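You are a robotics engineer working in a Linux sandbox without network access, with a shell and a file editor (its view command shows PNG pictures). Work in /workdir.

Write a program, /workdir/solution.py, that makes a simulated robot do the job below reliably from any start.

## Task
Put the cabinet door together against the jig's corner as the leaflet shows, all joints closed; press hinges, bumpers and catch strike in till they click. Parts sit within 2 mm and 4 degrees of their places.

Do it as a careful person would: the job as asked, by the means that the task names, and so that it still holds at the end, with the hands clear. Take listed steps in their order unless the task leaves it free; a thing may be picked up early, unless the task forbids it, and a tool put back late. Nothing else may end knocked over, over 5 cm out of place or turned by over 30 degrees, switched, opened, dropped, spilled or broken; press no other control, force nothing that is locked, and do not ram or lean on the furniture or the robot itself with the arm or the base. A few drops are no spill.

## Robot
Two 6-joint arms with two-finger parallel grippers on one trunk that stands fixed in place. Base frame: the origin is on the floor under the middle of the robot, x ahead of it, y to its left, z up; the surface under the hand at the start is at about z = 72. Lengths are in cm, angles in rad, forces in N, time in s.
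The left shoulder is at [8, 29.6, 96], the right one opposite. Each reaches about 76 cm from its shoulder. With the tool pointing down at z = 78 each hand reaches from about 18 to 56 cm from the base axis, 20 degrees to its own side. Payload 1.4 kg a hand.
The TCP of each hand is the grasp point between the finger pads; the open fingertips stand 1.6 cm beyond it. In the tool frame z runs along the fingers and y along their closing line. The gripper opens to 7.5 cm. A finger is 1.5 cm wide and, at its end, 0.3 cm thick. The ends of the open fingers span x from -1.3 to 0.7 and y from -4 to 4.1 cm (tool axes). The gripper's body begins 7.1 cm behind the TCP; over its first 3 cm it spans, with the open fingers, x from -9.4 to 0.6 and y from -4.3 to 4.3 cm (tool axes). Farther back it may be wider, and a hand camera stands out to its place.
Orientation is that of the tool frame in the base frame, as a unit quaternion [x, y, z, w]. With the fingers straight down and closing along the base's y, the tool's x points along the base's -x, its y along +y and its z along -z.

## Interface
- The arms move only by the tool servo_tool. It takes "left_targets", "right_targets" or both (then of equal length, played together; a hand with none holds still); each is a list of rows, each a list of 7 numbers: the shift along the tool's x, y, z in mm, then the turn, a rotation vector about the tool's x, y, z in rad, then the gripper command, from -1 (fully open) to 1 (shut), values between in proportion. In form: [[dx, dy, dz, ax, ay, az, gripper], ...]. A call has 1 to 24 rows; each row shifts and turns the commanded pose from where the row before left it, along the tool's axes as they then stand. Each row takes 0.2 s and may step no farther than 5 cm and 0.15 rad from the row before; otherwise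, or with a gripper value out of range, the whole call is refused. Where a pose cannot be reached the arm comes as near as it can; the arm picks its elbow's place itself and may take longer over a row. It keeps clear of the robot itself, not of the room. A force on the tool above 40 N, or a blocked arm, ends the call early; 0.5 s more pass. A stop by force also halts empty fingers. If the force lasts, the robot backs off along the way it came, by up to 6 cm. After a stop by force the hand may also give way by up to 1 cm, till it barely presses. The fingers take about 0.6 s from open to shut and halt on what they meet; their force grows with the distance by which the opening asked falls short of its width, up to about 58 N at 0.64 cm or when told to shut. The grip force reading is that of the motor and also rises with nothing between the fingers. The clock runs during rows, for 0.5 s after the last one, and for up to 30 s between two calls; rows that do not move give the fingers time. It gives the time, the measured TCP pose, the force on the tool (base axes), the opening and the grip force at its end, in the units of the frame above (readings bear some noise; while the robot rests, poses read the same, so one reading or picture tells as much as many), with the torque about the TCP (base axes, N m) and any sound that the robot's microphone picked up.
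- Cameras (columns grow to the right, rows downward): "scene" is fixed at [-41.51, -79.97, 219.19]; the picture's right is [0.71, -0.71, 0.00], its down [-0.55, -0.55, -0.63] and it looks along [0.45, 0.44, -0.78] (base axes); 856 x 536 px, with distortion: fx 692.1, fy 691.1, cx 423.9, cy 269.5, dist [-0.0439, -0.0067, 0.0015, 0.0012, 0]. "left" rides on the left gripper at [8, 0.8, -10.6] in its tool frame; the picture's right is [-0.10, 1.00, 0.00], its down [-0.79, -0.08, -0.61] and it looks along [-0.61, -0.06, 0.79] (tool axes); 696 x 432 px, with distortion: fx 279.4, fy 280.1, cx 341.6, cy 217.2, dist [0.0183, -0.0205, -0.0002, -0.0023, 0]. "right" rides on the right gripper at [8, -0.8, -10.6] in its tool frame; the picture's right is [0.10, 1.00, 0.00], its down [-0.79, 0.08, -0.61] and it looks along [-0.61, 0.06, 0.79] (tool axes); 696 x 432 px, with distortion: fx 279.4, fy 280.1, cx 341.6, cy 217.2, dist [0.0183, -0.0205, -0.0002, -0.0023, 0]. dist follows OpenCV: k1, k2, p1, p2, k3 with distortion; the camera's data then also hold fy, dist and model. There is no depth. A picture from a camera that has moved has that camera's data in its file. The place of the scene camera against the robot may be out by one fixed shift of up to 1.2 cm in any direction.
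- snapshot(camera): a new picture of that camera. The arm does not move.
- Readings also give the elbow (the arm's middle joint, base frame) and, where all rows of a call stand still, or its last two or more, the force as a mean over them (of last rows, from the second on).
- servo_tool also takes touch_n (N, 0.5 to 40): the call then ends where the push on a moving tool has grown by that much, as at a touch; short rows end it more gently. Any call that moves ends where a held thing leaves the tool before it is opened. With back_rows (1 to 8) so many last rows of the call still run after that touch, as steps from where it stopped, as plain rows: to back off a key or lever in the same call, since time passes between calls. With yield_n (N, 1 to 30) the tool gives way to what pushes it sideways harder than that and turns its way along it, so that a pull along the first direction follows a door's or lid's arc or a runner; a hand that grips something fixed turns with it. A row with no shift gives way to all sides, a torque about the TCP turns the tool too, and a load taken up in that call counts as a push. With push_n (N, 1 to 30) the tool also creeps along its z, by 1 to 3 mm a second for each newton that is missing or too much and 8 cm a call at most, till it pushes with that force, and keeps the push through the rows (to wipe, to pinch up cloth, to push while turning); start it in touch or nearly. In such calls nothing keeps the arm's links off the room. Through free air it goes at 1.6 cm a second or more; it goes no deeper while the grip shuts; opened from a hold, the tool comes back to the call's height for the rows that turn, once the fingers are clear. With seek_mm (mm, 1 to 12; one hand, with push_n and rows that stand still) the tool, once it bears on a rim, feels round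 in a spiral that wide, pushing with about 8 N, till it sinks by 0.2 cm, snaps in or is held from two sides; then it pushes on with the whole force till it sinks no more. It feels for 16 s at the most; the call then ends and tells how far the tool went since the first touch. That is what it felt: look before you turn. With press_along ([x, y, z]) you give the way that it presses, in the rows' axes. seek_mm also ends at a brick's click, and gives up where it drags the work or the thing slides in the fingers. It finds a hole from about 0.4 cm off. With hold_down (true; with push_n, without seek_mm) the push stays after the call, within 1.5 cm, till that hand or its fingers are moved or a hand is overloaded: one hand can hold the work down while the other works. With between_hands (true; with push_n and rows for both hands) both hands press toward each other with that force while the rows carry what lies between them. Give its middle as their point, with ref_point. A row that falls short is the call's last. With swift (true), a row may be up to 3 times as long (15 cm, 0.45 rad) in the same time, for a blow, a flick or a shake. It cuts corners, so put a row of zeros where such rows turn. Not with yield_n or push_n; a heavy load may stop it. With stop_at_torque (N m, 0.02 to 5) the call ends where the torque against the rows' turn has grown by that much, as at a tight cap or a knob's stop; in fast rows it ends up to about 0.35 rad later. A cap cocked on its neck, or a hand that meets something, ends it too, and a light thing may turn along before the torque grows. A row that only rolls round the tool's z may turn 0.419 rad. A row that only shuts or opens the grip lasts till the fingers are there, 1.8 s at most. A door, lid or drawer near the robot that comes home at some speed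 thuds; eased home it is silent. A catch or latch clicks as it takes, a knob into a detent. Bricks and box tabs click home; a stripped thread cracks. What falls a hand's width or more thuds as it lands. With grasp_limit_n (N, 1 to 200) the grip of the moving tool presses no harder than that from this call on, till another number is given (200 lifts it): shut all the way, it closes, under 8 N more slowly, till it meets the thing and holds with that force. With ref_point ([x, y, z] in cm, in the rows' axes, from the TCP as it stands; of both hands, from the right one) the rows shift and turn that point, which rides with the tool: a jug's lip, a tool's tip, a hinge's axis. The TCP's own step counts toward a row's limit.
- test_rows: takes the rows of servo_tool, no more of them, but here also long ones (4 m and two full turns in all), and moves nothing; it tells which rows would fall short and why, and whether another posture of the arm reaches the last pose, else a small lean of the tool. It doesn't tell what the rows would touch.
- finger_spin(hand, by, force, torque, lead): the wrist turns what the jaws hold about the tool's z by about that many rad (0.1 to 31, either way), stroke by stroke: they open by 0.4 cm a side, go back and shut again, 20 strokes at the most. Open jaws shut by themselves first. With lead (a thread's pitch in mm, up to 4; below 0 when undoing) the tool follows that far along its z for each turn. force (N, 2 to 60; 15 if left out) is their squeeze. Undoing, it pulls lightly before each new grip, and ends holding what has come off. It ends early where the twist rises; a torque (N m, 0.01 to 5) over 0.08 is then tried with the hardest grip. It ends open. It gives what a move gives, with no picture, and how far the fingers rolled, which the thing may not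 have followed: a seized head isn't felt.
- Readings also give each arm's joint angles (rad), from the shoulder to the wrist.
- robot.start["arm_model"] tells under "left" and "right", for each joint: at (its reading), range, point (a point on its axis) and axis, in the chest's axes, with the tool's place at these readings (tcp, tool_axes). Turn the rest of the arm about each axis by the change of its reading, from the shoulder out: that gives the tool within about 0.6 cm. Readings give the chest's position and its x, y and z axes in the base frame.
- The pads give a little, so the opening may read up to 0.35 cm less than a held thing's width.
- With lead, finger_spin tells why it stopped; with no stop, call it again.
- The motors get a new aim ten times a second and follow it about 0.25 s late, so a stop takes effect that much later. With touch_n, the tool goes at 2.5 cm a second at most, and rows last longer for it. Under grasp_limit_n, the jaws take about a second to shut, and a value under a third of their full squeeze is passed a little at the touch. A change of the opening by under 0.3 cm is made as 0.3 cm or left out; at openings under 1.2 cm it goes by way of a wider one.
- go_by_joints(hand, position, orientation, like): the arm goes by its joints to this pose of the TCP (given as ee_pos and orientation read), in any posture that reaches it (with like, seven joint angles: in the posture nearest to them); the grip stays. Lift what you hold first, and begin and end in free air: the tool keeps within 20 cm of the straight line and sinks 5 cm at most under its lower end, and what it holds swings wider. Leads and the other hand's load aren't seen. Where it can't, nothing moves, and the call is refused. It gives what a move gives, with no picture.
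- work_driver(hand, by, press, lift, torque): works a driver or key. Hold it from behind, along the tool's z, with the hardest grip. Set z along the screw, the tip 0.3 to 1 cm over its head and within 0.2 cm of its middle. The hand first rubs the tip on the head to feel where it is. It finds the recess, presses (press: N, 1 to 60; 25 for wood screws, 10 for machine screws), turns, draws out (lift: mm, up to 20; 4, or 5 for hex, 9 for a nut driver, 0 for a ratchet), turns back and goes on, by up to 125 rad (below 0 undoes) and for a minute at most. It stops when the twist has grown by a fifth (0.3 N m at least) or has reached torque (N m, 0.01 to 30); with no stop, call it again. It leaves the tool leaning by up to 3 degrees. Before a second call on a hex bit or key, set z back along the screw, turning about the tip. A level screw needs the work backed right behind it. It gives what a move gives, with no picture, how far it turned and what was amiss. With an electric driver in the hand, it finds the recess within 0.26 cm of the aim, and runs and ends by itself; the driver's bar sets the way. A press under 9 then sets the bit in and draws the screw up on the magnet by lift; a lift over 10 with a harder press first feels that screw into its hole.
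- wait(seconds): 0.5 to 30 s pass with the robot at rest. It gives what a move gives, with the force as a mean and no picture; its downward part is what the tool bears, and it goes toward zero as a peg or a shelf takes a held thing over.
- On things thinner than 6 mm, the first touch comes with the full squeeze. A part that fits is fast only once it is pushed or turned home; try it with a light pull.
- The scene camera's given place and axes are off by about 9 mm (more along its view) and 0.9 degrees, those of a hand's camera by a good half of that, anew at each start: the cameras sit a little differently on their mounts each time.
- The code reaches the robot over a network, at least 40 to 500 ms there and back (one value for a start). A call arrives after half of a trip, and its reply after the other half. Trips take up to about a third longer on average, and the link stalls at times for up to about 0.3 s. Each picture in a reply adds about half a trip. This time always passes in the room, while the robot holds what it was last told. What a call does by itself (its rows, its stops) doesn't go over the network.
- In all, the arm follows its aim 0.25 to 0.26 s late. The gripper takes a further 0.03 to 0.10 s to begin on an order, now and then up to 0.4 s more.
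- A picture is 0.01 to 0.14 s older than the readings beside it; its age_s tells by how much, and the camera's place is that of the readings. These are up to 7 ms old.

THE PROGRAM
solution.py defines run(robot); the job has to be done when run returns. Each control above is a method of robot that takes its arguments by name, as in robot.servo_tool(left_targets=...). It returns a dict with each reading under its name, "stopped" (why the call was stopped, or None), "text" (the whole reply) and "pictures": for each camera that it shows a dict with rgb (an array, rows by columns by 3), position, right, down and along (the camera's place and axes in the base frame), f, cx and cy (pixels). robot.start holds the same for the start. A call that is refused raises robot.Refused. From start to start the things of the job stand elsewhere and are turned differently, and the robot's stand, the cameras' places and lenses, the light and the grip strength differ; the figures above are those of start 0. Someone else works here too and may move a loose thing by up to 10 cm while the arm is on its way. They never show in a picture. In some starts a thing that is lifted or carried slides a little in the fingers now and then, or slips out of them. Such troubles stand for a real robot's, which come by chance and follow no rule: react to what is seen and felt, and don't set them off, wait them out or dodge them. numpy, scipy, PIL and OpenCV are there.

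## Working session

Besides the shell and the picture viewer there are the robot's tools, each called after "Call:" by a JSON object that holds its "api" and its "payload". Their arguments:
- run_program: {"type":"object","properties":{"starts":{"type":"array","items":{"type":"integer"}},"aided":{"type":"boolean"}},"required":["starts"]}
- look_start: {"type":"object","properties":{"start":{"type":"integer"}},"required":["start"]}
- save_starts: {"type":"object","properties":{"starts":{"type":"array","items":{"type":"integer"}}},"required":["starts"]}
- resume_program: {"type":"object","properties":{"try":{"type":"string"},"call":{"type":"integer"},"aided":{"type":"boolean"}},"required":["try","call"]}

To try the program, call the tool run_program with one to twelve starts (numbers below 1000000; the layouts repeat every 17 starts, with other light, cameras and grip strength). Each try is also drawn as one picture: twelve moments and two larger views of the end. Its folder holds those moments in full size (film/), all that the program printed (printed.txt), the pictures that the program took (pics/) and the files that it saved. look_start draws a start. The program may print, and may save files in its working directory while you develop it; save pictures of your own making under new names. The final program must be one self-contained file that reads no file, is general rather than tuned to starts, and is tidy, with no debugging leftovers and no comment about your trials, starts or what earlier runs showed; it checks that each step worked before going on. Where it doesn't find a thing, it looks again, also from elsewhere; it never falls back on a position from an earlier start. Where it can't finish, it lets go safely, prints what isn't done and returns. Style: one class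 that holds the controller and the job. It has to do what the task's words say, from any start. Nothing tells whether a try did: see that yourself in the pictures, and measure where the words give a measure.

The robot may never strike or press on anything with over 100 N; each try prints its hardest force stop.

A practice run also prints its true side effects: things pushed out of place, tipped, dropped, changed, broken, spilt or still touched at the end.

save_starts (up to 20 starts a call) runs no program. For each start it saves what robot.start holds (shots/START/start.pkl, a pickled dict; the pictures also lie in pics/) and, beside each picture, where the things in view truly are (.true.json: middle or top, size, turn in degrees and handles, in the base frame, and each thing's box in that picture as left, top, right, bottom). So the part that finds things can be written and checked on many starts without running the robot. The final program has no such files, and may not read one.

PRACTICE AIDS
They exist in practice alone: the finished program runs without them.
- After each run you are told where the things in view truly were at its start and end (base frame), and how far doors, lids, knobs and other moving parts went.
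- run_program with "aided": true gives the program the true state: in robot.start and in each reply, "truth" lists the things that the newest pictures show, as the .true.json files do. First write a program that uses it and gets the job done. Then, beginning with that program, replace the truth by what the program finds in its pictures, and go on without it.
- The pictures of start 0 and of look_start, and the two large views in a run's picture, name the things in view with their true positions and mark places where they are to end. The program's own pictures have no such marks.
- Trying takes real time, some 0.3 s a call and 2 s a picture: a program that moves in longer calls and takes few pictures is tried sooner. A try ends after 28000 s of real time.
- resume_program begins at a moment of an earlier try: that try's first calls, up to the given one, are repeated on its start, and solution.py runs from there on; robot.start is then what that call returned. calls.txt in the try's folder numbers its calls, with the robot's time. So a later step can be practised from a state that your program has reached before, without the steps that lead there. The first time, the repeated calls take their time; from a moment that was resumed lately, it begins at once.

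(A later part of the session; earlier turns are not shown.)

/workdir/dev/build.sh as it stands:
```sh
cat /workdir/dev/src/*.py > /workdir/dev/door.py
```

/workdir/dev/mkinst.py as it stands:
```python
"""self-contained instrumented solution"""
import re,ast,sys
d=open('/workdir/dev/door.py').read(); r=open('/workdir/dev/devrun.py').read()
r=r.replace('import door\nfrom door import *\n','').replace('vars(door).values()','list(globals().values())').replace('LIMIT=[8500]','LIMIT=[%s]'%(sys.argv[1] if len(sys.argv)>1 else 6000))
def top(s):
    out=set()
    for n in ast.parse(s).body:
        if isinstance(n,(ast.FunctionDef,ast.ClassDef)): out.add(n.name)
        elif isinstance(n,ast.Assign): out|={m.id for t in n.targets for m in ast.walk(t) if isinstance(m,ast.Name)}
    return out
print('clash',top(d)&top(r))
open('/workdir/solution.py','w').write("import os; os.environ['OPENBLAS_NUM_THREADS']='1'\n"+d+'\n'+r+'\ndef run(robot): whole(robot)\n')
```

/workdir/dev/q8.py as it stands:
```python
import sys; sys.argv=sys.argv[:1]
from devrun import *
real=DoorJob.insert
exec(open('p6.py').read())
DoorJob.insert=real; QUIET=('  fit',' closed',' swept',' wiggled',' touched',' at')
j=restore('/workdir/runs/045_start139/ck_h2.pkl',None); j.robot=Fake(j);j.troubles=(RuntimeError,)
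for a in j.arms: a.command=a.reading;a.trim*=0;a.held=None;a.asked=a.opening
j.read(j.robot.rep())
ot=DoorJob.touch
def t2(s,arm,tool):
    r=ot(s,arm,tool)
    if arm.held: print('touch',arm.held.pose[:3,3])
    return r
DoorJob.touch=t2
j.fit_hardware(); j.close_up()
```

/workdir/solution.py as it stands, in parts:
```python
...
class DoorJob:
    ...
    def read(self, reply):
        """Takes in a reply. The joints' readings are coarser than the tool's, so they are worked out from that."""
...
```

```bash
cd /workdir/dev; grep -h "slid on\| high" /tmp/p6_*.txt | head; grep -c "FAILED\|Error" /tmp/p6_*.txt; timeout 500 python3 q8.py 2>&1 | tail -n 8 | cut -c1-200; cat p6.py | head -60
```

```text
  [476]  slid on [-0.049 -0.109 -0.002  0.     0.    -0.004]
  [480]  slid on [-0.091  0.091 -0.007 -0.     0.001  0.003]
  [448]  slid on [-0.013  0.002 -0.003  0.     0.    -0.   ]
  [511]  slid on [-0.111  0.089 -0.002 -0.     0.     0.004]
/tmp/p6_11.txt:0
/tmp/p6_3.txt:0
/tmp/p6_5.txt:0
/tmp/p6_6.txt:0
  [436]  push catch stile [1. 0. 0.] right cost 4.5 tool [ 0.259  0.483 -0.837] [-0.    -0.866 -0.5  ] aside 0 travel 0.74
  [454]  pushed [ 3.234  0.268  1.701  0.029 -0.11  -0.044]
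  [496] SEATED hinge stile [0. 0. 0. 0. 0. 0.]
  [496] SEATED hinge stile [0. 0. 0. 0. 0. 0.]
  [496] SEATED rail [0. 0. 0. 0. 0. 0.]
  [496] SEATED rail [0. 0. 0. 0. 0. 0.]
  [496] SEATED catch stile [0. 0. 0. 0. 0. 0.]
  [496] SEATED catch stile [0. 0. 0. 0. 0. 0.]
# whole job on a kinematic fake robot: plans and routes
from p2 import *
import door as D
D.FRICTION[:]=0; D.marks_seen=lambda *a:1
class Fake:
    class Refused(Exception): pass
    def __init__(s,j):
        s.j=j;s.t=0;s.n=0;s.p={a.hand:a.reading for a in j.arms};s.o={a.hand:a.opening for a in j.arms};s.w={};s.heard=''
    def rep(s):
        r=dict(stopped=None,time=s.t,text=s.heard);s.heard='';s.n+=1;s.t+=.3
        for h,p in s.p.items():
            r[h+'_ee_pos']=p[:3,3];r[h+'_orientation']=Rotation.from_matrix(p[:3,:3]).as_quat();r[h+'_joint angles']=np.insert(inverse(h,p),2,0);r[h+'_opening']=s.o[h];r[h+'_ft_force']=0
        return r
    def servo_tool(s,**kw):
        for h in HANDS:
            rows=kw.get(h+'_targets')
            if rows is None: continue
            for r in np.array(rows):
                assert length(r[:3])<=50 and length(r[3:6])<=.15
                s.p[h]=s.p[h]@pose(r[:3]/10,r[3:6])
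                if slack(inverse(h,s.p[h]))<0: print('   !!UNREACH',h,inverse(h,s.p[h]))
            s.o[h]=(1-r[6])/2*7.5
            if s.o[h]<.01: s.o[h]=s.w.get(h,0)
            else: s.w.pop(h,0) if not s.picking else 0
            n=len(rows)
        s.t+=.5+.2*n
        return s.rep()
    picking=False
    def wait(s,seconds): s.t+=seconds; return s.rep()
    def go_by_joints(s,**k): return s.rep()
QUIET=('  fit',' closed',' in hand',' put',' at',' touched',' swept',' wiggled',' press',' pushed','  short','SEATED',' ground',' dragged',' jab',' push')
DoorJob.note=lambda s,*w:0 if w[0].startswith(QUIET) else print('  [%.0f]'%s.robot.t,*w)
DoorJob.snapshot=lambda s,a:(s.robot.wait(1.5),SimpleNamespace(pose=np.eye(4)))[1]
DoorJob.refit=lambda s,t,*a,**k:t.pose
DoorJob.correction=lambda s,*a:np.eye(4)
DoorJob.find_again=lambda s,t:s.look(t.pose[:3,3],24,2)
def wrap(name,f):
    o=getattr(DoorJob,name); setattr(DoorJob,name,lambda s,*a,**k:f(o,s,*a,**k))
def pick(o,s,t,step):
    s.robot.w[step.arm.hand]=step.width-.1; s.robot.picking=True
    try: return o(s,t,step)
    finally: s.robot.picking=False
wrap('pick',pick)
def touch(o,s,arm,tool): s.descend(arm,tool,1); return 0
wrap('touch',touch)
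def push(o,s,t,way,force):
    p=t.pose;o(s,t,way,force); d=(t.goal-p)[:3,3]; shift_to(t,pose(d*way+way[0]*d*Z)@p)
wrap('push',push)
def drag(o,s,t,sh): p=t.pose;print('   DRAG',sh);o(s,t,sh);t.pose=pose(sh)@p
wrap('drag',drag)
def insert(o,s,step,stile,seat):
    p=stile.pose;s.travel(step.arm,s.hover(step.arm,step.release@step.arm.grasp,3));s.descend(step.arm,step.release@step.arm.grasp,1)
wrap('insert',insert)
def bear(o,s,arm,tool):
    give=np.abs(bearing(arm,forward(arm.hand,joints_for(arm,tool)),Z)/STIFFNESS).max(); print('     static %.0f N'%(.16/give),'q3 %.2f'%arm.joints[2])
    s.clicks+=not arm.held
wrap('bear_down',bear)
oroute=D.route
def route(arm,relief,goal,load):
    t0=time.time();way=oroute(arm,relief,goal,load); dt=time.time()-t0
```

```bash
cd /workdir/dev; sh build.sh; python3 mkinst.py 6400; python3 -c "import ast;ast.parse(open('/workdir/solution.py').read())"; cp -r src src_bak17; df -h /workdir | tail -1; du -sh ../runs
```

```text
clash set()
/dev/vda        252G  6.6G   75G   9% /
4.3G	../runs
```

Call:
{"api": "run_program", "payload": {"starts": [150,151,152,153,154,155,156,157,158,159]}}

```text
start 150: the program ran to its end; ended at 1757 s after 1078 calls; force stops 0; side effects: none; picture: runs/048_start150/film.png
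truly, at the start (base frame, cm): hinge stile middle [37.3, 41.1, 72.9], turned -2.0 degrees; catch stile middle [37.4, 32.4, 72.9], turned 1.0 degrees; door rail middle [35.0, 51.5, 72.9], turned -92.0 degrees; door rail middle [59.7, 50.3, 72.9], turned -78.0 degrees; door plank middle [37.7, -11.2, 73.2], turned 4.0 degrees; door plank middle [37.0, -20.7, 73.2], turned 2.0 degrees; door plank middle [38.6, -31.2, 72.8], turned 4.0 degrees; cup hinge middle [66.0, -25.9, 73.1], turned -140.0 degrees; cup hinge middle [64.1, -16.4, 73.1], turned -112.0 degrees; press-in bumper middle [38.4, 9.9, 73.3], turned -80.0 degrees; catch strike middle [51.7, -21.9, 72.9], turned -156.0 degrees; press-in bumper middle [49.0, 5.5, 73.3], turned -125.0 degrees; leg socket middle [32.5, -48.5, 74.0], turned -97.0 degrees; leg socket middle [41.5, -48.5, 74.0], turned -82.0 degrees; cabinet leg middle [50.2, -39.8, 75.7], turned -90.0 degrees; cabinet leg middle [50.2, -46.2, 75.7], turned -90.0 degrees
truly, at the end (base frame, cm): hinge stile middle [49.0, 10.0, 73.5], turned -90.0 degrees; catch stile middle [31.5, 10.0, 73.5], turned -90.0 degrees; door rail middle [40.2, 21.5, 73.5], turned -90.0 degrees; door rail middle [40.2, -1.6, 73.5], turned 90.0 degrees; door plank middle [35.8, 10.1, 73.5], turned 90.0 degrees; door plank middle [40.2, 10.1, 73.5], turned 90.0 degrees; door plank middle [44.7, 10.0, 73.5], turned 90.0 degrees; cup hinge middle [49.5, 18.0, 77.3], turned -90.0 degrees; cup hinge middle [49.5, 2.0, 77.3], turned -90.0 degrees; press-in bumper middle [30.5, -1.5, 74.6], turned -47.0 degrees; catch strike middle [30.5, 10.0, 74.5], turned -106.0 degrees; press-in bumper middle [30.5, 21.5, 74.6], turned 66.0 degrees; leg socket middle [32.5, -48.5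, 74.0], turned -97.0 degrees; leg socket middle [32.5, -57.5, 74.0], turned -85.0 degrees; leg socket middle [41.5, -48.5, 74.0], turned -82.0 degrees; leg socket middle [41.5, -57.5, 74.0], turned -93.0 degrees
13  0.22 -0.97] 4.1
[1627]   fit bumper 0.72 0.44 [-0.1   0.17 -0.04  0.    0.    0.  ] [-21.38 -25.18   1.86]
[1635]  press 6 [0.05 0.1  0.47] [-0.7, 1.0, 10.7]
[1636]  press 12 [0.06 0.13 0.45] [-0.3, 0.4, 17.4]
[1638]  press 18 [0.06 0.2  0.38] [-0.3, 0.5, 21.7]
  [1639.1] TEXT heard: snap
[1639]  press 24 [-0.13  0.02  0.15] [-1.2, -0.5, 27.4]
CHECKPOINT h5 call 1019 t 1644.6
  cpu 121 rss 303
[1658]   anchor 0.84 [ 0.09  0.06  0.12 -0.05  0.23 -0.17]
[1658]   anchor 0.93 [-0.07  0.07  0.05 -0.2   0.05 -0.22]
[1658]   fit catch stile 0.93 0.93 [-0.01 -0.18  0.    0.    0.   -0.  ] [-20.24 -14.03   0.95]
[1658] SEATED catch stile [ 0.01 -0.03  0.    0.    0.   -0.28]
[1658] SEATED catch stile [ 0.01 -0.03  0.    0.    0.   -0.28]
[1658]  push hinge stile [0. 1. 0.] right cost 3.1 tool [ 0.18  0.18 -0.97] [-0.71  0.71 -0.  ] aside 0 travel 0.07
[1678]  pushed [-0.09  0.18  0.18  0.   -0.    0.  ]
[1684]   anchor 0.88 [ 0.08  0.15  0.02  0.   -0.05 -0.05]
[1684]   fit hinge stile 0.81 0.81 [-0.01  0.    0.    0.    0.    0.  ] [ -2.81 -14.     0.95]
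[1684]  push catch stile [0. 1. 0.] right cost 2.7 tool [-0.07  0.25 -0.97] [-0.97 -0.26 -0.  ] aside 0 travel 0.03
[1698]  pushed [ 0.11  0.02  0.27 -0.   -0.   -0.  ]
[1704]   anchor 0.86 [-0.    0.01  0.03  0.02  0.44 -0.18]
[1704]   fit catch stile 0.7 0.7 [0.17 0.15 0.   0.   0.   0.01] [-20.07 -13.85   0.95]
[1704]  push catch stile [1. 0. 0.] left cost 5.7 tool [ 0.19 -0.31 -0.93] [ 0.25  0.93 -0.26] aside 0 travel -0.18
[1726]  pushed [-0.05 -0.04 -0.03 -0.    0.01  0.  ]
[1731]   anchor 0.45 [-0.02 -0.01  0.01  0.05 -0.04  0.44]
[1731]   fit catch stile 0.89 0.89 [-0.25 -0.11  0.    0.    0.   -0.01] [-20.31 -13.97   0.95]
[1750]   anchor 0.93 [-0.08  0.07  0.03  0.17 -0.15 -0.11]
[1750]   anchor 0.77 [ 0.11 -0.05 -0.04 -0.19  0.07 -0.05]
[1750]   consensus 0.59>0.59
[1750]   fit rail 0.59 0.59 [-0.09 -0.1   0.    0.    0.    0.01] [-11.59 -25.7    0.95]
[1750] SEATED hinge stile [-0.06  0.    0.    0.    0.    0.28]
[1750] SEATED hinge stile [-0.06  0.    0.    0.    0.    0.28]
[1750] SEATED rail [-0.09 -0.1   0.    0.    0.    0.53]
[1750] SEATED rail [-0.09 -0.1   0.    0.    0.    0.53]
[1750] SEATED catch stile [-0.06  0.03  0.    0.    0.   -0.48]
[1750] SEATED catch stile [-0.06  0.03  0.    0.    0.   -0.48]
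The door is together, and its hardware has clicked in.
CHECKPOINT end call 1076 t 1751.4
  cpu 127 rss 303








































END cpu 127 wall 3942 home hcrrppphhbbc

start 151: the program ran to its end; ended at 2010 s after 1227 calls; force stops 0; side effects: none; picture: runs/048_start151/film.png
truly, at the start (base frame, cm): hinge stile middle [39.9, 51.1, 72.9], turned 0.0 degrees; catch stile middle [38.1, 40.7, 72.9], turned 6.0 degrees; door rail middle [30.0, 59.5, 72.9], turned -98.0 degrees; door rail middle [50.9, 60.8, 72.9], turned 77.0 degrees; door plank middle [36.5, -3.4, 73.2], turned 0.0 degrees; door plank middle [36.5, -10.5, 73.2], turned -1.0 degrees; door plank middle [34.7, -17.5, 73.2], turned 2.0 degrees; cup hinge middle [66.4, -18.9, 73.1], turned -69.0 degrees; cup hinge middle [36.2, -27.6, 73.1], turned -151.0 degrees; press-in bumper middle [54.0, -1.9, 72.7], turned -46.0 degrees; catch strike middle [49.7, -7.3, 72.9], turned 100.0 degrees; press-in bumper middle [34.4, 17.0, 73.3], turned -112.0 degrees; leg socket middle [41.5, -38.5, 74.0], turned -82.0 degrees; cabinet leg middle [50.2, -36.2, 75.7], turned -90.0 degrees; cabinet leg middle [50.2, -42.6, 75.7], turned -90.0 degrees; leg socket middle [32.5, -38.5, 74.0], turned -97.0 degrees
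truly, at the end (base frame, cm): hinge stile middle [49.0, 20.0, 73.5], turned -90.0 degrees; catch stile middle [31.5, 20.0, 73.5], turned -90.0 degrees; door rail middle [40.2, 31.5, 73.5], turned -90.0 degrees; door rail middle [40.2, 8.5, 73.5], turned 90.0 degrees; door plank middle [40.3, 20.1, 73.5], turned -90.0 degrees; door plank middle [35.8, 20.1, 73.5], turned -90.0 degrees; door plank middle [44.7, 20.0, 73.5], turned 90.0 degrees; cup hinge middle [49.5, 12.0, 77.3], turned -90.0 degrees; cup hinge middle [49.5, 28.0, 77.3], turned -90.0 degrees; press-in bumper middle [30.5, 8.5, 74.6], turned -47.0 degrees; catch strike middle [30.5, 20.0, 74.5], turned 108.0 degrees; press-in bumper middle [30.5, 31.5, 74.6], turned 66.0 degrees; leg socket middle [32.5, -47.5, 74.0], turned -85.0 degrees; leg socket middle [32.5, -38.5, 74.0], turned -97.0 degrees; leg socket middle [41.5, -47.5, 74.0], turned -93.0 degrees; leg socket middle [41.5, -38.5, 74.0], turned -82.0 degrees
2   1.85]
[1896]  press 6 [0.   0.21 0.49] [0.5, 0.2, 10.2]
[1898]  press 11 [0.11 0.22 0.4 ] [-1.0, -0.7, 14.7]
  [1899.0] TEXT heard: snap
[1899]  press 17 [0.04 0.27 0.36] [0.5, 0.5, 20.4]
CHECKPOINT h5 call 1168 t 1904.1
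  cpu 143 rss 301
[1922]   anchor 0.72 [ 0.1   0.05 -0.08  0.    0.58 -0.37]
[1922]   anchor 0.58 [-0.11  0.03 -0.02  0.01  0.26 -0.12]
[1922]   fit catch stile 0.9 0.9 [ 0.07 -0.18  0.    0.    0.   -0.01] [-20.36 -14.03   0.95]
[1922] SEATED catch stile [-0.11 -0.03  0.    0.    0.   -0.35]
[1922] SEATED catch stile [-0.11 -0.03  0.    0.    0.   -0.35]
[1922]  push hinge stile [0. 1. 0.] left cost 2.6 tool [ 0.5  -0.   -0.87] [-0.  1. -0.] aside 0 travel 0.02
[1938]  pushed [-0.06 -0.04  0.01 -0.01  0.   -0.  ]
[1943]   anchor 0.88 [-0.06  0.07 -0.08 -0.02 -0.01 -0.09]
[1943]   fit hinge stile 0.83 0.83 [-0.03  0.01  0.    0.    0.    0.  ] [ -2.78 -14.01   0.95]
[1943]  push catch stile [0. 1. 0.] left cost 2.9 tool [-0.26 -0.   -0.97] [-0.  1. -0.] aside 0 travel 0.03
[1958]  pushed [ 0.17 -0.08  0.13 -0.   -0.    0.  ]
[1963]   anchor 0.94 [-0.09  0.06  0.07 -0.03 -0.01 -0.12]
[1963]   fit catch stile 0.85 0.85 [ 0.   -0.02  0.    0.    0.    0.01] [-20.36 -14.06   0.95]
[1963]  push catch stile [1. 0. 0.] left cost 3.1 tool [ 0.25  0.07 -0.97] [-0.26  0.97 -0.  ] aside 0 travel 0.11
[1978]  pushed [-0.18 -0.18  0.23  0.01  0.01 -0.01]
[1984]   anchor 0.71 [ 0.03  0.04 -0.02 -0.1  -0.07  0.03]
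[1984]   fit catch stile 0.55 0.55 [ 0.08 -0.01  0.    0.    0.   -0.  ] [-20.28 -14.07   0.95]
[1992]   anchor 0.85 [-0.12  0.14  0.06 -0.12  0.2   0.14]
[1992]   anchor 0.95 [-0.05  0.12  0.02 -0.13  0.12  0.  ]
[1992]   fit catch stile 0.95 0.95 [ 0.13 -0.07  0.    0.    0.   -0.  ] [-20.23 -14.13   0.95]
[2001]   anchor 0.95 [-0.07  0.09  0.09  0.07  0.05 -0.14]
[2001]   anchor 0.92 [-0.11  0.1   0.02 -0.1   0.07 -0.04]
[2001]   fit rail 0.95 0.95 [0.07 0.07 0.   0.   0.   0.  ] [-11.43 -25.53   0.95]
[2001] SEATED hinge stile [-0.03 -0.01  0.    0.    0.    0.14]
[2001] SEATED hinge stile [-0.03 -0.01  0.    0.    0.    0.14]
[2001] SEATED rail [0.07 0.07 0.   0.   0.   0.22]
[2001] SEATED rail [0.07 0.07 0.   0.   0.   0.22]
[2001] SEATED catch stile [ 0.02 -0.13  0.    0.    0.   -0.05]
[2001] SEATED catch stile [ 0.02 -0.13  0.    0.    0.   -0.05]
The door is together, and its hardware has clicked in.
CHECKPOINT end call 1224 t 2002.7
  cpu 151 rss 301








































END cpu 151 wall 4464 home hcrppprhhbbc

start 152: the program ran to its end; ended at 2025 s after 1121 calls; force stops 0; side effects: none; picture: runs/048_start152/film.png
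truly, at the start (base frame, cm): hinge stile middle [38.4, 41.8, 72.9], turned 0.0 degrees; catch stile middle [38.2, 31.4, 72.9], turned -3.0 degrees; door rail middle [30.7, 49.9, 72.9], turned -101.0 degrees; door rail middle [61.8, 45.6, 72.9], turned -118.0 degrees; door plank middle [34.9, -12.4, 73.2], turned -6.0 degrees; door plank middle [35.1, -21.1, 73.2], turned 0.0 degrees; door plank middle [32.7, -30.2, 73.1], turned -3.0 degrees; cup hinge middle [67.4, -15.3, 73.1], turned -12.0 degrees; cup hinge middle [51.0, -30.5, 73.1], turned 121.0 degrees; press-in bumper middle [34.3, -36.8, 72.7], turned -22.0 degrees; catch strike middle [44.2, -1.6, 73.5], turned -160.0 degrees; press-in bumper middle [48.9, -18.5, 72.7], turned -41.0 degrees; door leaflet middle [63.4, 12.5, 85.3], turned -90.0 degrees
truly, at the end (base frame, cm): hinge stile middle [49.0, 10.0, 73.5], turned -90.0 degrees; catch stile middle [31.5, 10.0, 73.5], turned -90.0 degrees; door rail middle [40.2, 21.4, 73.5], turned -90.0 degrees; door rail middle [40.2, -1.5, 73.5], turned 90.0 degrees; door plank middle [35.9, 10.0, 73.5], turned 90.0 degrees; door plank middle [40.3, 10.0, 73.5], turned 90.0 degrees; door plank middle [44.8, 9.9, 73.5], turned 90.0 degrees; cup hinge middle [49.5, 2.0, 77.3], turned -90.0 degrees; cup hinge middle [49.5, 18.0, 77.3], turned -90.0 degrees; press-in bumper middle [30.5, 21.5, 74.6], turned 45.0 degrees; catch strike middle [30.5, 10.0, 74.5], turned 142.0 degrees; press-in bumper middle [30.5, -1.5, 74.6], turned -63.0 degrees; leg socket middle [32.5, -48.5, 74.0], turned -97.0 degrees; leg socket middle [32.5, -57.5, 74.0], turned -85.0 degrees; leg socket middle [41.5, -48.5, 74.0], turned -82.0 degrees; leg socket middle [41.5, -57.5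, 74.0], turned -93.0 degrees
.22 -0.06  0.06] -0.06
[1864]  swept [ 0.14 -0.07 -0.66] 0.66
[1869]  fingertips 1 [-0.13  0.22 -0.97] 4.3
[1877]   fit bumper 0.75 0.52 [-0.13  0.13 -0.04  0.    0.    0.  ] [-21.38 -25.21   1.86]
[1892]  press 6 [-0.06 -0.03  0.48] [-1.3, 0.1, 10.5]
[1893]  press 12 [-0.06  0.05  0.46] [-2.1, -0.1, 16.1]
  [1894.9] TEXT heard: snap
[1895]  press 18 [-0.15  0.02  0.33] [-1.5, 0.7, 23.0]
CHECKPOINT h5 call 1058 t 1900.4
  cpu 127 rss 323
[1921]   anchor 0.74 [ 0.07  0.05  0.1   0.01  0.61 -0.2 ]
[1921]   anchor 0.85 [-0.01  0.02 -0.05  0.06  0.05  0.02]
[1921]   fit catch stile 0.96 0.96 [-0.06 -0.13  0.    0.    0.    0.  ] [-20.24 -13.98   0.95]
[1921] SEATED catch stile [ 0.01  0.02  0.    0.    0.   -0.06]
[1921] SEATED catch stile [ 0.01  0.02  0.    0.    0.   -0.06]
[1921]  push hinge stile [0. 1. 0.] left cost 4.0 tool [ 0.5  -0.   -0.87] [-0.  1. -0.] aside 0 travel 0.02
[1948]  pushed [-0.08 -0.06 -0.3  -0.01  0.   -0.  ]
[1954]   anchor 0.90 [-0.07 -0.03 -0.03 -0.06 -0.08 -0.11]
[1954]   fit hinge stile 0.84 0.84 [-0.01  0.    0.    0.    0.    0.  ] [ -2.77 -14.02   0.95]
[1954]  push catch stile [0. 1. 0.] left cost 4.6 tool [ 0. -0. -1.] [-0.  1. -0.] aside 0 travel -0.02
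[1968]  pushed [-0.03 -0.12 -0.09 -0.    0.   -0.01]
[1974]   anchor 0.93 [-0.02  0.08  0.07 -0.12 -0.12 -0.01]
[1974]   fit catch stile 0.86 0.86 [-0.05 -0.07  0.    0.    0.    0.  ] [-20.29 -14.05   0.95]
[1974]  push catch stile [1. 0. 0.] left cost 4.3 tool [ 0.19 -0.31 -0.93] [ 0.25  0.93 -0.26] aside 0 travel 0.04
[1996]  pushed [-0.02 -0.01 -0.02 -0.    0.    0.  ]
[2002]   anchor 0.37 [-0.09 -0.02  0.08  0.09 -0.07  0.64]
[2002]   fit catch stile 0.93 0.93 [ 0.02  0.18  0.    0.    0.   -0.02] [-20.25 -13.87   0.95]
[2016]   anchor 0.94 [ 0.03  0.02 -0.08 -0.11 -0.46  0.13]
[2016]   anchor 0.87 [-0.01 -0.05  0.12 -0.21 -0.1  -0.05]
[2016]   fit rail 0.77 0.77 [-0.03  0.06  0.    0.    0.   -0.  ] [-11.53 -25.54   0.95]
[2016] SEATED hinge stile [-0.02 -0.02  0.    0.    0.    0.01]
[2016] SEATED hinge stile [-0.02 -0.02  0.    0.    0.    0.01]
[2016] SEATED rail [-0.03  0.06  0.    0.    0.   -0.19]
[2016] SEATED rail [-0.03  0.06  0.    0.    0.   -0.19]
[2016] SEATED catch stile [-0.    0.13  0.    0.    0.   -0.86]
[2016] SEATED catch stile [-0.    0.13  0.    0.    0.   -0.86]
The door is together, and its hardware has clicked in.
CHECKPOINT end call 1119 t 2017.8
  cpu 133 rss 323








































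END cpu 133 wall 4424 home hcrrppphhbbc

start 153: the program ran to its end; ended at 2203 s after 1122 calls; force stops 0; side effects: none; picture: runs/048_start153/film.png
truly, at the start (base frame, cm): hinge stile middle [38.8, 39.2, 72.9], turned 3.0 degrees; catch stile middle [31.6, 28.3, 72.9], turned 0.0 degrees; door rail middle [28.1, 50.5, 72.9], turned -85.0 degrees; door rail middle [45.5, 49.9, 72.9], turned -103.0 degrees; door plank middle [28.6, -12.9, 73.2], turned -4.0 degrees; door plank middle [30.5, -19.7, 73.2], turned 0.0 degrees; door plank middle [31.7, -27.5, 73.2], turned 4.0 degrees; cup hinge middle [29.8, -36.6, 73.1], turned -143.0 degrees; cup hinge middle [61.8, -20.2, 73.1], turned 139.0 degrees; press-in bumper middle [47.2, -26.2, 72.7], turned 37.0 degrees; catch strike middle [50.4, -36.7, 72.9], turned -87.0 degrees; press-in bumper middle [46.3, -13.3, 72.7], turned 46.0 degrees; leg socket middle [27.5, -48.5, 74.0], turned -97.0 degrees; leg socket middle [36.5, -48.5, 74.0], turned -82.0 degrees; cabinet leg middle [45.2, -39.8, 75.7], turned -90.0 degrees; cabinet leg middle [45.2, -46.2, 75.7], turned -90.0 degrees
truly, at the end (base frame, cm): hinge stile middle [44.0, 10.0, 73.5], turned -90.0 degrees; catch stile middle [26.5, 10.0, 73.5], turned -90.0 degrees; door rail middle [35.2, 21.5, 73.5], turned -90.0 degrees; door rail middle [35.2, -1.5, 73.5], turned 90.0 degrees; door plank middle [39.8, 10.0, 73.5], turned -90.0 degrees; door plank middle [30.8, 10.1, 73.5], turned 90.0 degrees; door plank middle [35.3, 10.0, 73.5], turned 90.0 degrees; cup hinge middle [44.5, 18.0, 77.3], turned -90.0 degrees; cup hinge middle [44.5, 2.0, 77.3], turned -90.0 degrees; press-in bumper middle [25.5, 21.5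, 74.6], turned 44.0 degrees; catch strike middle [25.5, 10.0, 74.5], turned 172.0 degrees; press-in bumper middle [25.5, -1.5, 74.6], turned -33.0 degrees; leg socket middle [27.5, -48.5, 74.0], turned -97.0 degrees; leg socket middle [27.5, -57.5, 74.0], turned -85.0 degrees; leg socket middle [36.5, -48.5, 74.0], turned -82.0 degrees; leg socket middle [36.5, -57.5, 74.0], turned -93.0 degrees
[2056]  fingertips 1 [-0.07  0.25 -0.97] 4.7
[2064]   fit bumper 0.36 0.68 [ 0.09  0.23 -0.05  0.    0.    0.  ] [-21.33 -25.12   1.85]
[2074]  press 6 [ 0.05 -0.05  0.23] [-0.7, -1.0, 8.3]
[2075]  press 12 [-0.02 -0.01  0.22] [0.7, -0.3, 15.0]
[2077]  press 18 [-0.01 -0.03  0.13] [-0.8, -1.5, 22.4]
  [2078.6] TEXT heard: snap
[2079]  press 24 [-0.08 -0.12  0.  ] [-0.2, -1.3, 26.4]
CHECKPOINT h5 call 1068 t 2084.9
  cpu 137 rss 259
[2104]   anchor 0.79 [ 0.11  0.05  0.13 -0.03 -0.19 -0.08]
[2104]   anchor 0.86 [ 0.    0.05 -0.09 -0.02  0.01  0.15]
[2104]   fit catch stile 0.91 0.91 [ 0.12 -0.12  0.    0.    0.   -0.  ] [-20.32 -13.97   0.95]
[2104] SEATED catch stile [-0.07  0.03  0.    0.    0.   -0.05]
[2104] SEATED catch stile [-0.07  0.03  0.    0.    0.   -0.05]
[2104]  push hinge stile [0. 1. 0.] left cost 4.3 tool [ 0.26 -0.   -0.97] [-0.  1. -0.] aside 0 travel 0.10
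[2125]  pushed [ 0.08 -0.01 -0.14 -0.01 -0.    0.  ]
[2131]   anchor 0.91 [ 0.16 -0.    0.    0.14 -0.08 -0.02]
[2131]   fit hinge stile 0.83 0.83 [-0.12 -0.01  0.    0.    0.    0.01] [ -2.94 -14.03   0.95]
[2131]  push catch stile [0. 1. 0.] left cost 5.1 tool [-0.26 -0.   -0.97] [-0.  1. -0.] aside 0 travel -0.03
[2150]  pushed [ 0.08 -0.13 -0.05 -0.01 -0.    0.  ]
[2156]   anchor 0.93 [-0.04  0.06  0.07 -0.05 -0.09 -0.07]
[2156]   fit catch stile 0.86 0.86 [-0.   -0.11  0.    0.    0.    0.  ] [-20.32 -14.09   0.95]
[2156]  push catch stile [1. 0. 0.] left cost 8.6 tool [ 0.   -0.26 -0.97] [-0.    0.97 -0.26] aside 0 travel 0.07
[2174]  pushed [-0.01 -0.01  0.05  0.    0.01  0.  ]
[2180]   anchor 0.63 [ 0.08 -0.01 -0.    0.02 -0.07  0.27]
[2180]   fit catch stile 0.93 0.93 [-0.05  0.01  0.    0.    0.   -0.01] [-20.31 -14.08   0.95]
[2194]   anchor 0.77 [ 0.23  0.04 -0.11  0.18 -0.37 -0.1 ]
[2194]   anchor 0.95 [ 0.04  0.14  0.09  0.33  0.28 -0.27]
[2194]   fit rail 0.95 0.95 [-0.11  0.05  0.    0.    0.    0.  ] [-11.61 -25.55   0.95]
[2194] SEATED hinge stile [-0.19 -0.03  0.    0.    0.    0.58]
[2194] SEATED hinge stile [-0.19 -0.03  0.    0.    0.    0.58]
[2194] SEATED rail [-0.11  0.05  0.    0.    0.    0.25]
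[2194] SEATED rail [-0.11  0.05  0.    0.    0.    0.25]
[2194] SEATED catch stile [-0.06 -0.08  0.    0.    0.   -0.22]
[2194] SEATED catch stile [-0.06 -0.08  0.    0.    0.   -0.22]
The door is together, and its hardware has clicked in.
CHECKPOINT end call 1120 t 2196.2
  cpu 143 rss 259








































END cpu 143 wall 4770 home hrrppphhbbcc

start 154: the program ran to its end; ended at 3073 s after 1408 calls; force stops 1, the hardest at 40 N; side effects: none; picture: runs/048_start154/film.png
truly, at the start (base frame, cm): hinge stile middle [51.3, 36.0, 72.9], turned -2.0 degrees; catch stile middle [42.4, 25.1, 72.9], turned 1.0 degrees; door rail middle [35.6, 44.1, 72.9], turned -91.0 degrees; door rail middle [57.5, 45.2, 72.9], turned -79.0 degrees; door plank middle [40.5, -17.2, 73.2], turned 0.0 degrees; door plank middle [40.5, -24.7, 73.2], turned 0.0 degrees; door plank middle [37.6, -36.1, 72.8], turned -1.0 degrees; cup hinge middle [53.7, -20.7, 75.9], turned -89.0 degrees; cup hinge middle [54.9, -33.8, 73.1], turned -153.0 degrees; press-in bumper middle [51.3, 1.4, 73.3], turned 81.0 degrees; catch strike middle [72.1, -31.2, 72.9], turned -58.0 degrees; press-in bumper middle [49.6, -44.6, 72.7], turned 82.0 degrees; leg socket middle [37.5, -53.5, 74.0], turned -97.0 degrees; leg socket middle [46.5, -53.5, 74.0], turned -82.0 degrees; leg socket middle [37.5, -62.5, 74.0], turned -85.0 degrees; cabinet leg middle [55.2, -44.8, 75.7], turned -90.0 degrees
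truly, at the end (base frame, cm): hinge stile middle [54.0, 5.0, 73.5], turned -90.0 degrees; catch stile middle [36.4, 5.0, 73.5], turned -90.0 degrees; door rail middle [45.2, 16.5, 73.5], turned -90.0 degrees; door rail middle [45.2, -6.6, 73.5], turned 91.0 degrees; door plank middle [45.3, 5.0, 73.5], turned 90.0 degrees; door plank middle [49.7, 5.1, 73.5], turned 90.0 degrees; door plank middle [40.8, 5.1, 73.5], turned 90.0 degrees; cup hinge middle [54.5, 13.0, 77.3], turned -89.0 degrees; cup hinge middle [57.5, -3.4, 76.6], turned -94.0 degrees; press-in bumper middle [51.3, 35.4, 72.7], turned -128.0 degrees; catch strike middle [72.1, -31.2, 72.9], turned -58.0 degrees; press-in bumper middle [49.6, -44.6, 72.7], turned 82.0 degrees; leg socket middle [37.5, -53.5, 74.0], turned -97.0 degrees; leg socket middle [37.5, -62.5, 74.0], turned -85.0 degrees; leg socket middle [46.5, -53.5, 74.0], turned -82.0 degrees; leg socket middle [46.5, -62.5, 74.0], turned -93.0 degrees
.06 -0.03  1.  ]
[2829] find hinge 0.38 [ -2.39 -21.94   3.92] [ 0.93 -0.22 -0.28]
[2841]  close 0.36 [ -1.54 -22.13   3.61] [-0.09  0.96 -0.27]
[2841] FAILED RuntimeError('no hinge is seen')
[2854] again hinge 0.28 [-33.47 -17.52   1.37]
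[2854] find hinge 0.15 [-16.83  -4.86   4.  ] [-0.88  0.39 -0.25]
[2854] find hinge 0.1 [-22.07  -5.94   3.77] [-0.12 -0.95 -0.27]
[2854] find hinge 0.09 [-20.67 -20.74   3.88] [-0.52 -0.81 -0.26]
[2854] find hinge 0.08 [-20.33 -19.99   3.68] [-0.45 -0.83 -0.31]
[2914] find hinge 0.44 [ -2.41 -21.76   3.54] [ 0.97 -0.18 -0.17]
[2931]  close 0.35 [ -1.51 -22.15   3.57] [-0.09  0.95 -0.28]
[2931] find hinge 0.36 [ -2.53 -21.25   3.93] [ 0.96 -0.13 -0.26]
[2943]  close 0.3 [ -2.43 -20.36   3.76] [ 0.13 -0.96 -0.23]
[2943] find hinge 0.31 [ -3.25 -20.68   3.08] [ 0.05 -0.02  1.  ]
[2954]  close 0.29 [ -1.99 -21.45   4.  ] [-0.52 -0.82 -0.25]
[2954] find hinge 0.17 [-14.96  -2.66   3.71] [ 0.94  0.19 -0.3 ]
[3011] find hinge 0.47 [-29.52 -27.66   1.2 ] [-0.26 -0.93 -0.25]
[3027]  close 0.32 [-32.53 -27.71   0.14] [ 0.01 -0.02  1.  ]
[3027] find hinge 0.46 [-27.39 -16.24   1.32] [-0.02 -0.96 -0.27]
[3039]  close 0.34 [-32.19 -16.56   0.4 ] [-0.01  0.03  1.  ]
[3039] find hinge 0.42 [-28.01 -16.08   1.31] [ 0.07 -0.96 -0.27]
[3050]  close 0.33 [-32.37 -20.77   0.65] [ 0.08 -0.03  1.  ]
[3050] find hinge 0.38 [ -2.25 -21.96   3.59] [ 0.95 -0.24 -0.2 ]
[3061]  close 0.35 [ -1.94 -21.89   4.24] [ 0.11  0.98 -0.19]
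[3061] FAILED RuntimeError('no hinge is seen')
Not done: no hinge is seen. Still to be fitted: hinge, bumper, bumper, catch strike.
CHECKPOINT x call 1405 t 3064.4
  cpu 262 rss 301
   hinge stile [ -2.75 -14.24   0.95] z [0. 0. 1.] yaw 90
   catch stile [-20.25 -14.     0.95] z [0. 0. 1.] yaw 90
   rail [-11.5   -2.5    0.95] z [0. 0. 1.] yaw 90
   rail [-11.5  -25.6    0.95] z [0. 0. 1.] yaw -90
   plank [-11.58 -14.     0.92] z [0. 0. 1.] yaw 90
   plank [ -7.25 -14.     0.92] z [0. 0. 1.] yaw 90
   plank [-15.9  -14.     0.92] z [0. 0. 1.] yaw 90
   block [  5.78 -44.45   0.15] z [0. 0. 1.] yaw 89
   hinge [-2.26 -6.24  4.6 ] z [0. 0. 1.] yaw 90
   bumper [-11.69  11.07   0.1 ] z [-0. -1.  0.] yaw 180
   bumper [ -7.3  -63.63   0.18] z [-0.21 -0.98  0.  ] yaw 168
   catch strike [ 15.88 -49.9    0.22] z [-0.5  -0.63  0.59] yaw 142
   hinge [-33.   -14.92   0.74] z [ 0.22  0.92 -0.32] yaw -15
CHECKPOINT end call 1406 t 3065.9
  cpu 262 rss 301








































END cpu 262 wall 5960 home hcrrppph

start 155: the program ran to its end; ended at 2408 s after 1361 calls; force stops 0; side effects: none; picture: runs/048_start155/film.png
truly, at the start (base frame, cm): hinge stile middle [42.9, 35.7, 72.9], turned 2.0 degrees; catch stile middle [43.4, 27.8, 72.9], turned -1.0 degrees; door rail middle [35.1, 45.3, 72.9], turned -87.0 degrees; door rail middle [65.5, 42.3, 72.9], turned -124.0 degrees; door plank middle [38.8, -16.7, 73.2], turned 6.0 degrees; door plank middle [38.3, -24.7, 73.2], turned -2.0 degrees; door plank middle [41.3, -31.6, 73.2], turned 0.0 degrees; cup hinge middle [56.0, -22.8, 73.1], turned -28.0 degrees; cup hinge middle [46.8, -39.9, 73.1], turned -79.0 degrees; catch strike middle [54.2, 2.8, 73.5], turned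 -102.0 degrees; press-in bumper middle [49.9, -8.3, 73.3], turned -131.0 degrees; leg socket middle [37.5, -53.5, 74.0], turned -97.0 degrees; leg socket middle [46.5, -53.5, 74.0], turned -82.0 degrees; leg socket middle [37.5, -62.5, 74.0], turned -85.0 degrees; cabinet leg middle [55.2, -44.8, 75.7], turned -90.0 degrees; leg socket middle [46.5, -62.5, 74.0], turned -93.0 degrees
truly, at the end (base frame, cm): hinge stile middle [53.9, 5.0, 73.5], turned -90.0 degrees; catch stile middle [36.3, 5.0, 73.5], turned -89.0 degrees; door rail middle [45.0, 16.2, 73.5], turned -89.0 degrees; door rail middle [45.2, -6.6, 73.5], turned 91.0 degrees; door plank middle [40.5, 4.7, 73.5], turned 91.0 degrees; door plank middle [45.0, 4.8, 73.5], turned 91.0 degrees; door plank middle [49.5, 4.8, 73.5], turned 91.0 degrees; cup hinge middle [54.4, -3.0, 77.3], turned -89.0 degrees; cup hinge middle [54.3, 13.0, 77.3], turned -90.0 degrees; press-in bumper middle [35.4, -6.5, 74.6], turned -69.0 degrees; catch strike middle [35.3, 5.0, 74.5], turned -66.0 degrees; press-in bumper middle [35.2, 16.5, 74.6], turned 102.0 degrees; leg socket middle [37.5, -53.5, 74.0], turned -97.0 degrees; leg socket middle [37.5, -62.5, 74.0], turned -85.0 degrees; leg socket middle [46.5, -53.5, 74.0], turned -82.0 degrees; leg socket middle [46.5, -62.5, 74.0], turned -93.0 degrees
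-0.02  0.05 -0.98  0.06  0.26]
[2280]   fit hinge stile 0.82 0.82 [ 0.02 -0.27  0.    0.    0.    0.01] [ -2.73 -14.29   0.95]
[2280]  push hinge stile [0. 1. 0.] right cost 5.3 tool [ 0.31  0.19 -0.93] [-0.93  0.25 -0.26] aside 0 travel 0.29
[2306]  pushed [ 0.1   0.24  0.22  0.   -0.    0.  ]
[2311]   anchor 0.68 [ 0.07  0.08  0.1  -0.06 -0.02 -0.07]
[2311]   fit hinge stile 0.9 0.9 [-0.22 -0.26  0.    0.    0.    0.01] [ -2.96 -14.26   0.95]
[2311]  push catch stile [0. 1. 0.] right cost 2.6 tool [-0.07  0.25 -0.97] [-0.97 -0.26 -0.  ] aside 0 travel 0.81
[2326]  pushed [-0.06 -0.02  0.13 -0.    0.   -0.  ]
[2332]   anchor 0.81 [-0.   -0.04 -0.16 -0.1   0.35 -0.14]
[2332]   fit catch stile 0.75 0.75 [0.16 0.49 0.   0.   0.   0.01] [-20.87 -13.54   0.95]
[2332]  push catch stile [1. 0. 0.] right cost 5.0 tool [ 0.26  0.48 -0.84] [-0.   -0.87 -0.5 ] aside 0 travel 0.62
[2349]  pushed [ 0.01 -0.1  -0.04 -0.    0.01  0.  ]
[2354]   anchor 0.82 [ 0.06 -0.01 -0.3  -0.05  0.31 -0.05]
[2354]   fit catch stile 0.49 0.49 [0.02 0.31 0.   0.   0.   0.01] [-20.23 -13.23   0.95]
[2368]   anchor 0.66 [ 0.07  0.11  0.16 -0.14  0.01 -0.14]
[2368]   anchor 0.79 [ 0.12  0.08  0.   -0.02  0.15 -0.22]
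[2368]   fit catch stile 0.97 0.97 [-0.11 -0.53  0.    0.    0.    0.01] [-20.36 -14.08   0.95]
[2378]   anchor 0.50 [ 0.06 -0.    0.15 -0.12 -0.01 -0.1 ]
[2378]   anchor 0.68 [-0.24 -0.16 -0.21  0.04  0.26 -0.02]
[2378]   fit rail 0.65 0.65 [ 0.   -0.46  0.    0.    0.    0.01] [-11.5  -26.06   0.95]
[2378]  push rail [0. 1. 0.] right cost 2.9 tool [ 0.13  0.22 -0.97] [-0.87  0.5  -0.  ] aside 0 travel 0.46
[2391]   anchor 0.81 [-0.    0.05 -0.01  0.   -0.03 -0.24]
[2393]   short 0.31 [-0.06 -0.15 -0.01]
[2394]   short 0.20 [ 0.01 -0.24 -0.09]
[2395]   short -0.01 [ 0.21 -0.18 -0.17]
[2400]   anchor 0.77 [-0.04  0.07 -0.09 -0.17  0.01 -0.11]
[2400]   fit rail 0.87 0.87 [-0.03 -0.03  0.    0.    0.    0.01] [-11.53 -25.63   0.95]
[2400] SEATED hinge stile [-0.21 -0.26  0.    0.    0.    0.87]
[2400] SEATED hinge stile [-0.21 -0.26  0.    0.    0.    0.87]
[2400] SEATED rail [-0.03 -0.03  0.    0.    0.    0.85]
[2400] SEATED rail [-0.03 -0.03  0.    0.    0.    0.85]
[2400] SEATED catch stile [-0.11 -0.08  0.    0.    0.    0.62]
[2400] SEATED catch stile [-0.11 -0.08  0.    0.    0.    0.62]
The door is together, and its hardware has clicked in.
CHECKPOINT end call 1359 t 2401.8
  cpu 176 rss 424








































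END cpu 176 wall 5281 home hcrppphhbcrb

start 156: the program ran to its end; ended at 2352 s after 1267 calls; force stops 0; side effects: none; picture: runs/048_start156/film.png
truly, at the start (base frame, cm): hinge stile middle [52.5, 35.6, 72.9], turned 2.0 degrees; catch stile middle [47.9, 26.5, 72.9], turned 3.0 degrees; door rail middle [43.9, 45.6, 72.9], turned -95.0 degrees; door rail middle [63.2, 44.6, 72.9], turned -104.0 degrees; door plank middle [52.4, -17.3, 73.2], turned -4.0 degrees; door plank middle [47.7, -24.5, 73.2], turned 1.0 degrees; door plank middle [44.1, -31.8, 73.2], turned -1.0 degrees; cup hinge middle [75.8, -37.7, 73.1], turned -41.0 degrees; cup hinge middle [50.2, -40.2, 73.1], turned -87.0 degrees; press-in bumper middle [47.6, -3.1, 73.3], turned 150.0 degrees; catch strike middle [74.0, -23.3, 72.9], turned -67.0 degrees; press-in bumper middle [59.4, -35.9, 72.7], turned 161.0 degrees; leg socket middle [42.5, -53.5, 74.0], turned -97.0 degrees; leg socket middle [42.5, -62.5, 74.0], turned -85.0 degrees; leg socket middle [51.5, -53.5, 74.0], turned -82.0 degrees; cabinet leg middle [60.2, -44.8, 75.7], turned -90.0 degrees
truly, at the end (base frame, cm): hinge stile middle [59.0, 5.0, 73.5], turned -90.0 degrees; catch stile middle [41.5, 5.0, 73.5], turned -90.0 degrees; door rail middle [50.2, 16.5, 73.5], turned -90.0 degrees; door rail middle [50.2, -6.6, 73.5], turned 90.0 degrees; door plank middle [54.6, 5.0, 73.5], turned 90.0 degrees; door plank middle [45.7, 5.1, 73.5], turned 90.0 degrees; door plank middle [50.1, 5.1, 73.5], turned 90.0 degrees; cup hinge middle [59.5, -3.0, 77.3], turned -90.0 degrees; cup hinge middle [59.5, 13.0, 77.3], turned -90.0 degrees; press-in bumper middle [40.5, -6.5, 74.6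], turned -118.0 degrees; catch strike middle [40.5, 5.0, 74.5], turned 3.0 degrees; press-in bumper middle [40.5, 16.5, 74.6], turned 44.0 degrees; leg socket middle [42.5, -53.5, 74.0], turned -97.0 degrees; leg socket middle [42.5, -62.5, 74.0], turned -85.0 degrees; leg socket middle [51.5, -53.5, 74.0], turned -82.0 degrees; leg socket middle [51.5, -62.5, 74.0], turned -93.0 degrees
 -0.06  0.    0.    0.    0.06]
[2197]  push hinge stile [0. 1. 0.] right cost 3.2 tool [ 0.22  0.13 -0.97] [-0.5   0.87 -0.  ] aside 0 travel -0.46
[2216]  pushed [ 0.1   0.27  0.15  0.01 -0.01  0.  ]
[2222]   anchor 0.65 [ 0.06  0.08  0.    0.01 -0.01  0.08]
[2222]   fit hinge stile 0.83 0.83 [ 0.31 -0.47  0.    0.    0.   -0.01] [ -2.51 -14.01   0.95]
[2222]  push catch stile [0. 1. 0.] right cost 2.8 tool [-0.35  0.09 -0.93] [-0.48  0.84  0.26] aside 0 travel 0.06
[2236]  pushed [ 0.08  0.18  0.01  0.   -0.    0.01]
[2241]   anchor 0.93 [ 0.05  0.15  0.12 -0.19 -0.03  0.18]
[2241]   fit catch stile 0.86 0.86 [ 0.15 -0.04  0.    0.    0.   -0.01] [-20.07 -14.04   0.95]
[2241]  push catch stile [1. 0. 0.] right cost 4.6 tool [ 0.26  0.48 -0.84] [-0.   -0.87 -0.5 ] aside 0 travel -0.18
[2261]  pushed [ 0.23 -0.21  0.12 -0.01  0.   -0.  ]
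[2266]   anchor 0.94 [ 0.12  0.    0.01  0.01  0.45 -0.17]
[2266]   fit catch stile 0.36 0.36 [-0.18  0.25  0.    0.    0.    0.04] [-20.25 -13.78   0.95]
[2288]   anchor 0.95 [ 0.18  0.07  0.07  0.04  0.39 -0.3 ]
[2288]   anchor 0.63 [ 0.17  0.01  0.05  0.08 -0.08  0.7 ]
[2288]   fit catch stile 0.72 0.72 [-0.16  0.08  0.    0.    0.    0.01] [-20.23 -13.96   0.95]
[2308]   anchor 0.96 [ 0.02  0.23 -0.    0.02 -0.34 -0.05]
[2308]   anchor 0.95 [-0.1   0.04  0.14 -0.27  0.19 -0.21]
[2308]   consensus 0.47>0.47
[2308]   fit rail 0.47 0.47 [-0.3  -0.06  0.    0.    0.    0.  ] [-11.32 -25.73   0.95]
[2308]  push rail [0. 1. 0.] right cost 3.3 tool [-0.07  0.25 -0.97] [-0.97 -0.26 -0.  ] aside 0 travel 0.13
[2326]   anchor 0.86 [-0.06  0.01  0.04  0.05  0.74 -0.09]
[2328]   short 0.18 [0.02 0.05 0.27]
[2329]   short 0.08 [0.08 0.02 0.32]
[2330]   short -0.01 [0.15 0.05 0.35]
[2343]   anchor 0.92 [ 0.23  0.1  -0.02  0.23 -0.07 -0.4 ]
[2343]   anchor 0.90 [-0.01  0.05  0.02 -0.18  0.18  0.25]
[2343]   fit rail 0.95 0.95 [ 0.03 -0.04  0.    0.    0.   -0.  ] [-11.3  -25.64   0.95]
[2343] SEATED hinge stile [ 0.24 -0.01  0.    0.    0.    0.03]
[2343] SEATED hinge stile [ 0.24 -0.01  0.    0.    0.    0.03]
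[2343] SEATED rail [ 0.2  -0.04  0.    0.    0.   -0.07]
[2343] SEATED rail [ 0.2  -0.04  0.    0.    0.   -0.07]
[2343] SEATED catch stile [ 0.02  0.04  0.    0.    0.   -0.06]
[2343] SEATED catch stile [ 0.02  0.04  0.    0.    0.   -0.06]
The door is together, and its hardware has clicked in.
CHECKPOINT end call 1265 t 2345.2
  cpu 165 rss 318








































END cpu 165 wall 4990 home hcppprhbbrhc

start 157: the program ran to its end; ended at 2054 s after 1212 calls; force stops 0; side effects: none; picture: runs/048_start157/film.png
truly, at the start (base frame, cm): hinge stile middle [43.1, 30.7, 72.9], turned 2.0 degrees; catch stile middle [38.0, 22.1, 72.9], turned -2.0 degrees; door rail middle [33.3, 40.7, 72.9], turned -83.0 degrees; door rail middle [52.1, 40.5, 72.9], turned 106.0 degrees; door plank middle [34.8, -21.8, 73.2], turned -1.0 degrees; door plank middle [44.2, -30.1, 73.0], turned -2.0 degrees; door plank middle [34.7, -36.8, 73.2], turned 0.0 degrees; cup hinge middle [59.1, -43.4, 73.1], turned -97.0 degrees; cup hinge middle [34.6, -45.8, 73.1], turned 81.0 degrees; press-in bumper middle [68.4, -24.5, 72.7], turned -149.0 degrees; catch strike middle [42.0, -16.1, 73.5], turned -56.0 degrees; press-in bumper middle [34.8, -9.0, 73.3], turned 141.0 degrees; door leaflet middle [63.4, 2.5, 85.3], turned -90.0 degrees
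truly, at the end (base frame, cm): hinge stile middle [49.0, 0.0, 73.5], turned -90.0 degrees; catch stile middle [31.5, 0.0, 73.5], turned -90.0 degrees; door rail middle [40.2, 11.5, 73.5], turned -90.0 degrees; door rail middle [40.2, -11.5, 73.5], turned 90.0 degrees; door plank middle [35.8, 0.1, 73.5], turned 90.0 degrees; door plank middle [44.7, 0.0, 73.5], turned 90.0 degrees; door plank middle [40.3, 0.0, 73.5], turned 90.0 degrees; cup hinge middle [49.5, 8.0, 77.3], turned -90.0 degrees; cup hinge middle [49.5, -8.0, 77.3], turned -90.0 degrees; press-in bumper middle [30.5, -11.5, 74.6], turned -67.0 degrees; catch strike middle [30.5, 0.0, 74.5], turned -42.0 degrees; press-in bumper middle [30.5, 11.5, 74.6], turned 87.0 degrees; leg socket middle [32.5, -58.5, 74.0], turned -97.0 degrees; leg socket middle [41.5, -58.5, 74.0], turned -82.0 degrees; leg socket middle [32.5, -67.5, 74.0], turned -85.0 degrees; cabinet leg middle [50.2, -49.8, 75.7], turned -90.0 degrees
1932]  swept [ 0.47  0.21 -0.54] 0.53
[1937]  fingertips 1 [-0.07  0.25 -0.97] 3.8
[1944]   fit bumper 0.63 0.31 [ 0.1   0.16 -0.05  0.    0.    0.  ] [-21.19 -25.2    1.85]
[1951]  press 6 [0.02 0.06 0.38] [-0.6, -0.2, 11.4]
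[1953]  press 12 [0.07 0.04 0.34] [-1.7, -0.1, 18.1]
  [1954.3] TEXT heard: snap
[1954]  press 18 [0.07 0.07 0.23] [-0.5, 0.5, 22.6]
CHECKPOINT h5 call 1159 t 1959.5
  cpu 148 rss 448
[1971] restless 0.15066519173319465
[1972]   anchor 0.89 [ 0.02  0.01 -0.03  0.2   0.51 -0.22]
[1972]   anchor 0.74 [-0.01  0.04  0.23 -0.1   0.31 -0.42]
[1972]   fit catch stile 0.96 0.96 [ 0.1  -0.13  0.    0.    0.    0.  ] [-20.23 -13.98   0.95]
[1972] SEATED catch stile [0.02 0.02 0.   0.   0.   0.25]
[1972] SEATED catch stile [0.02 0.02 0.   0.   0.   0.25]
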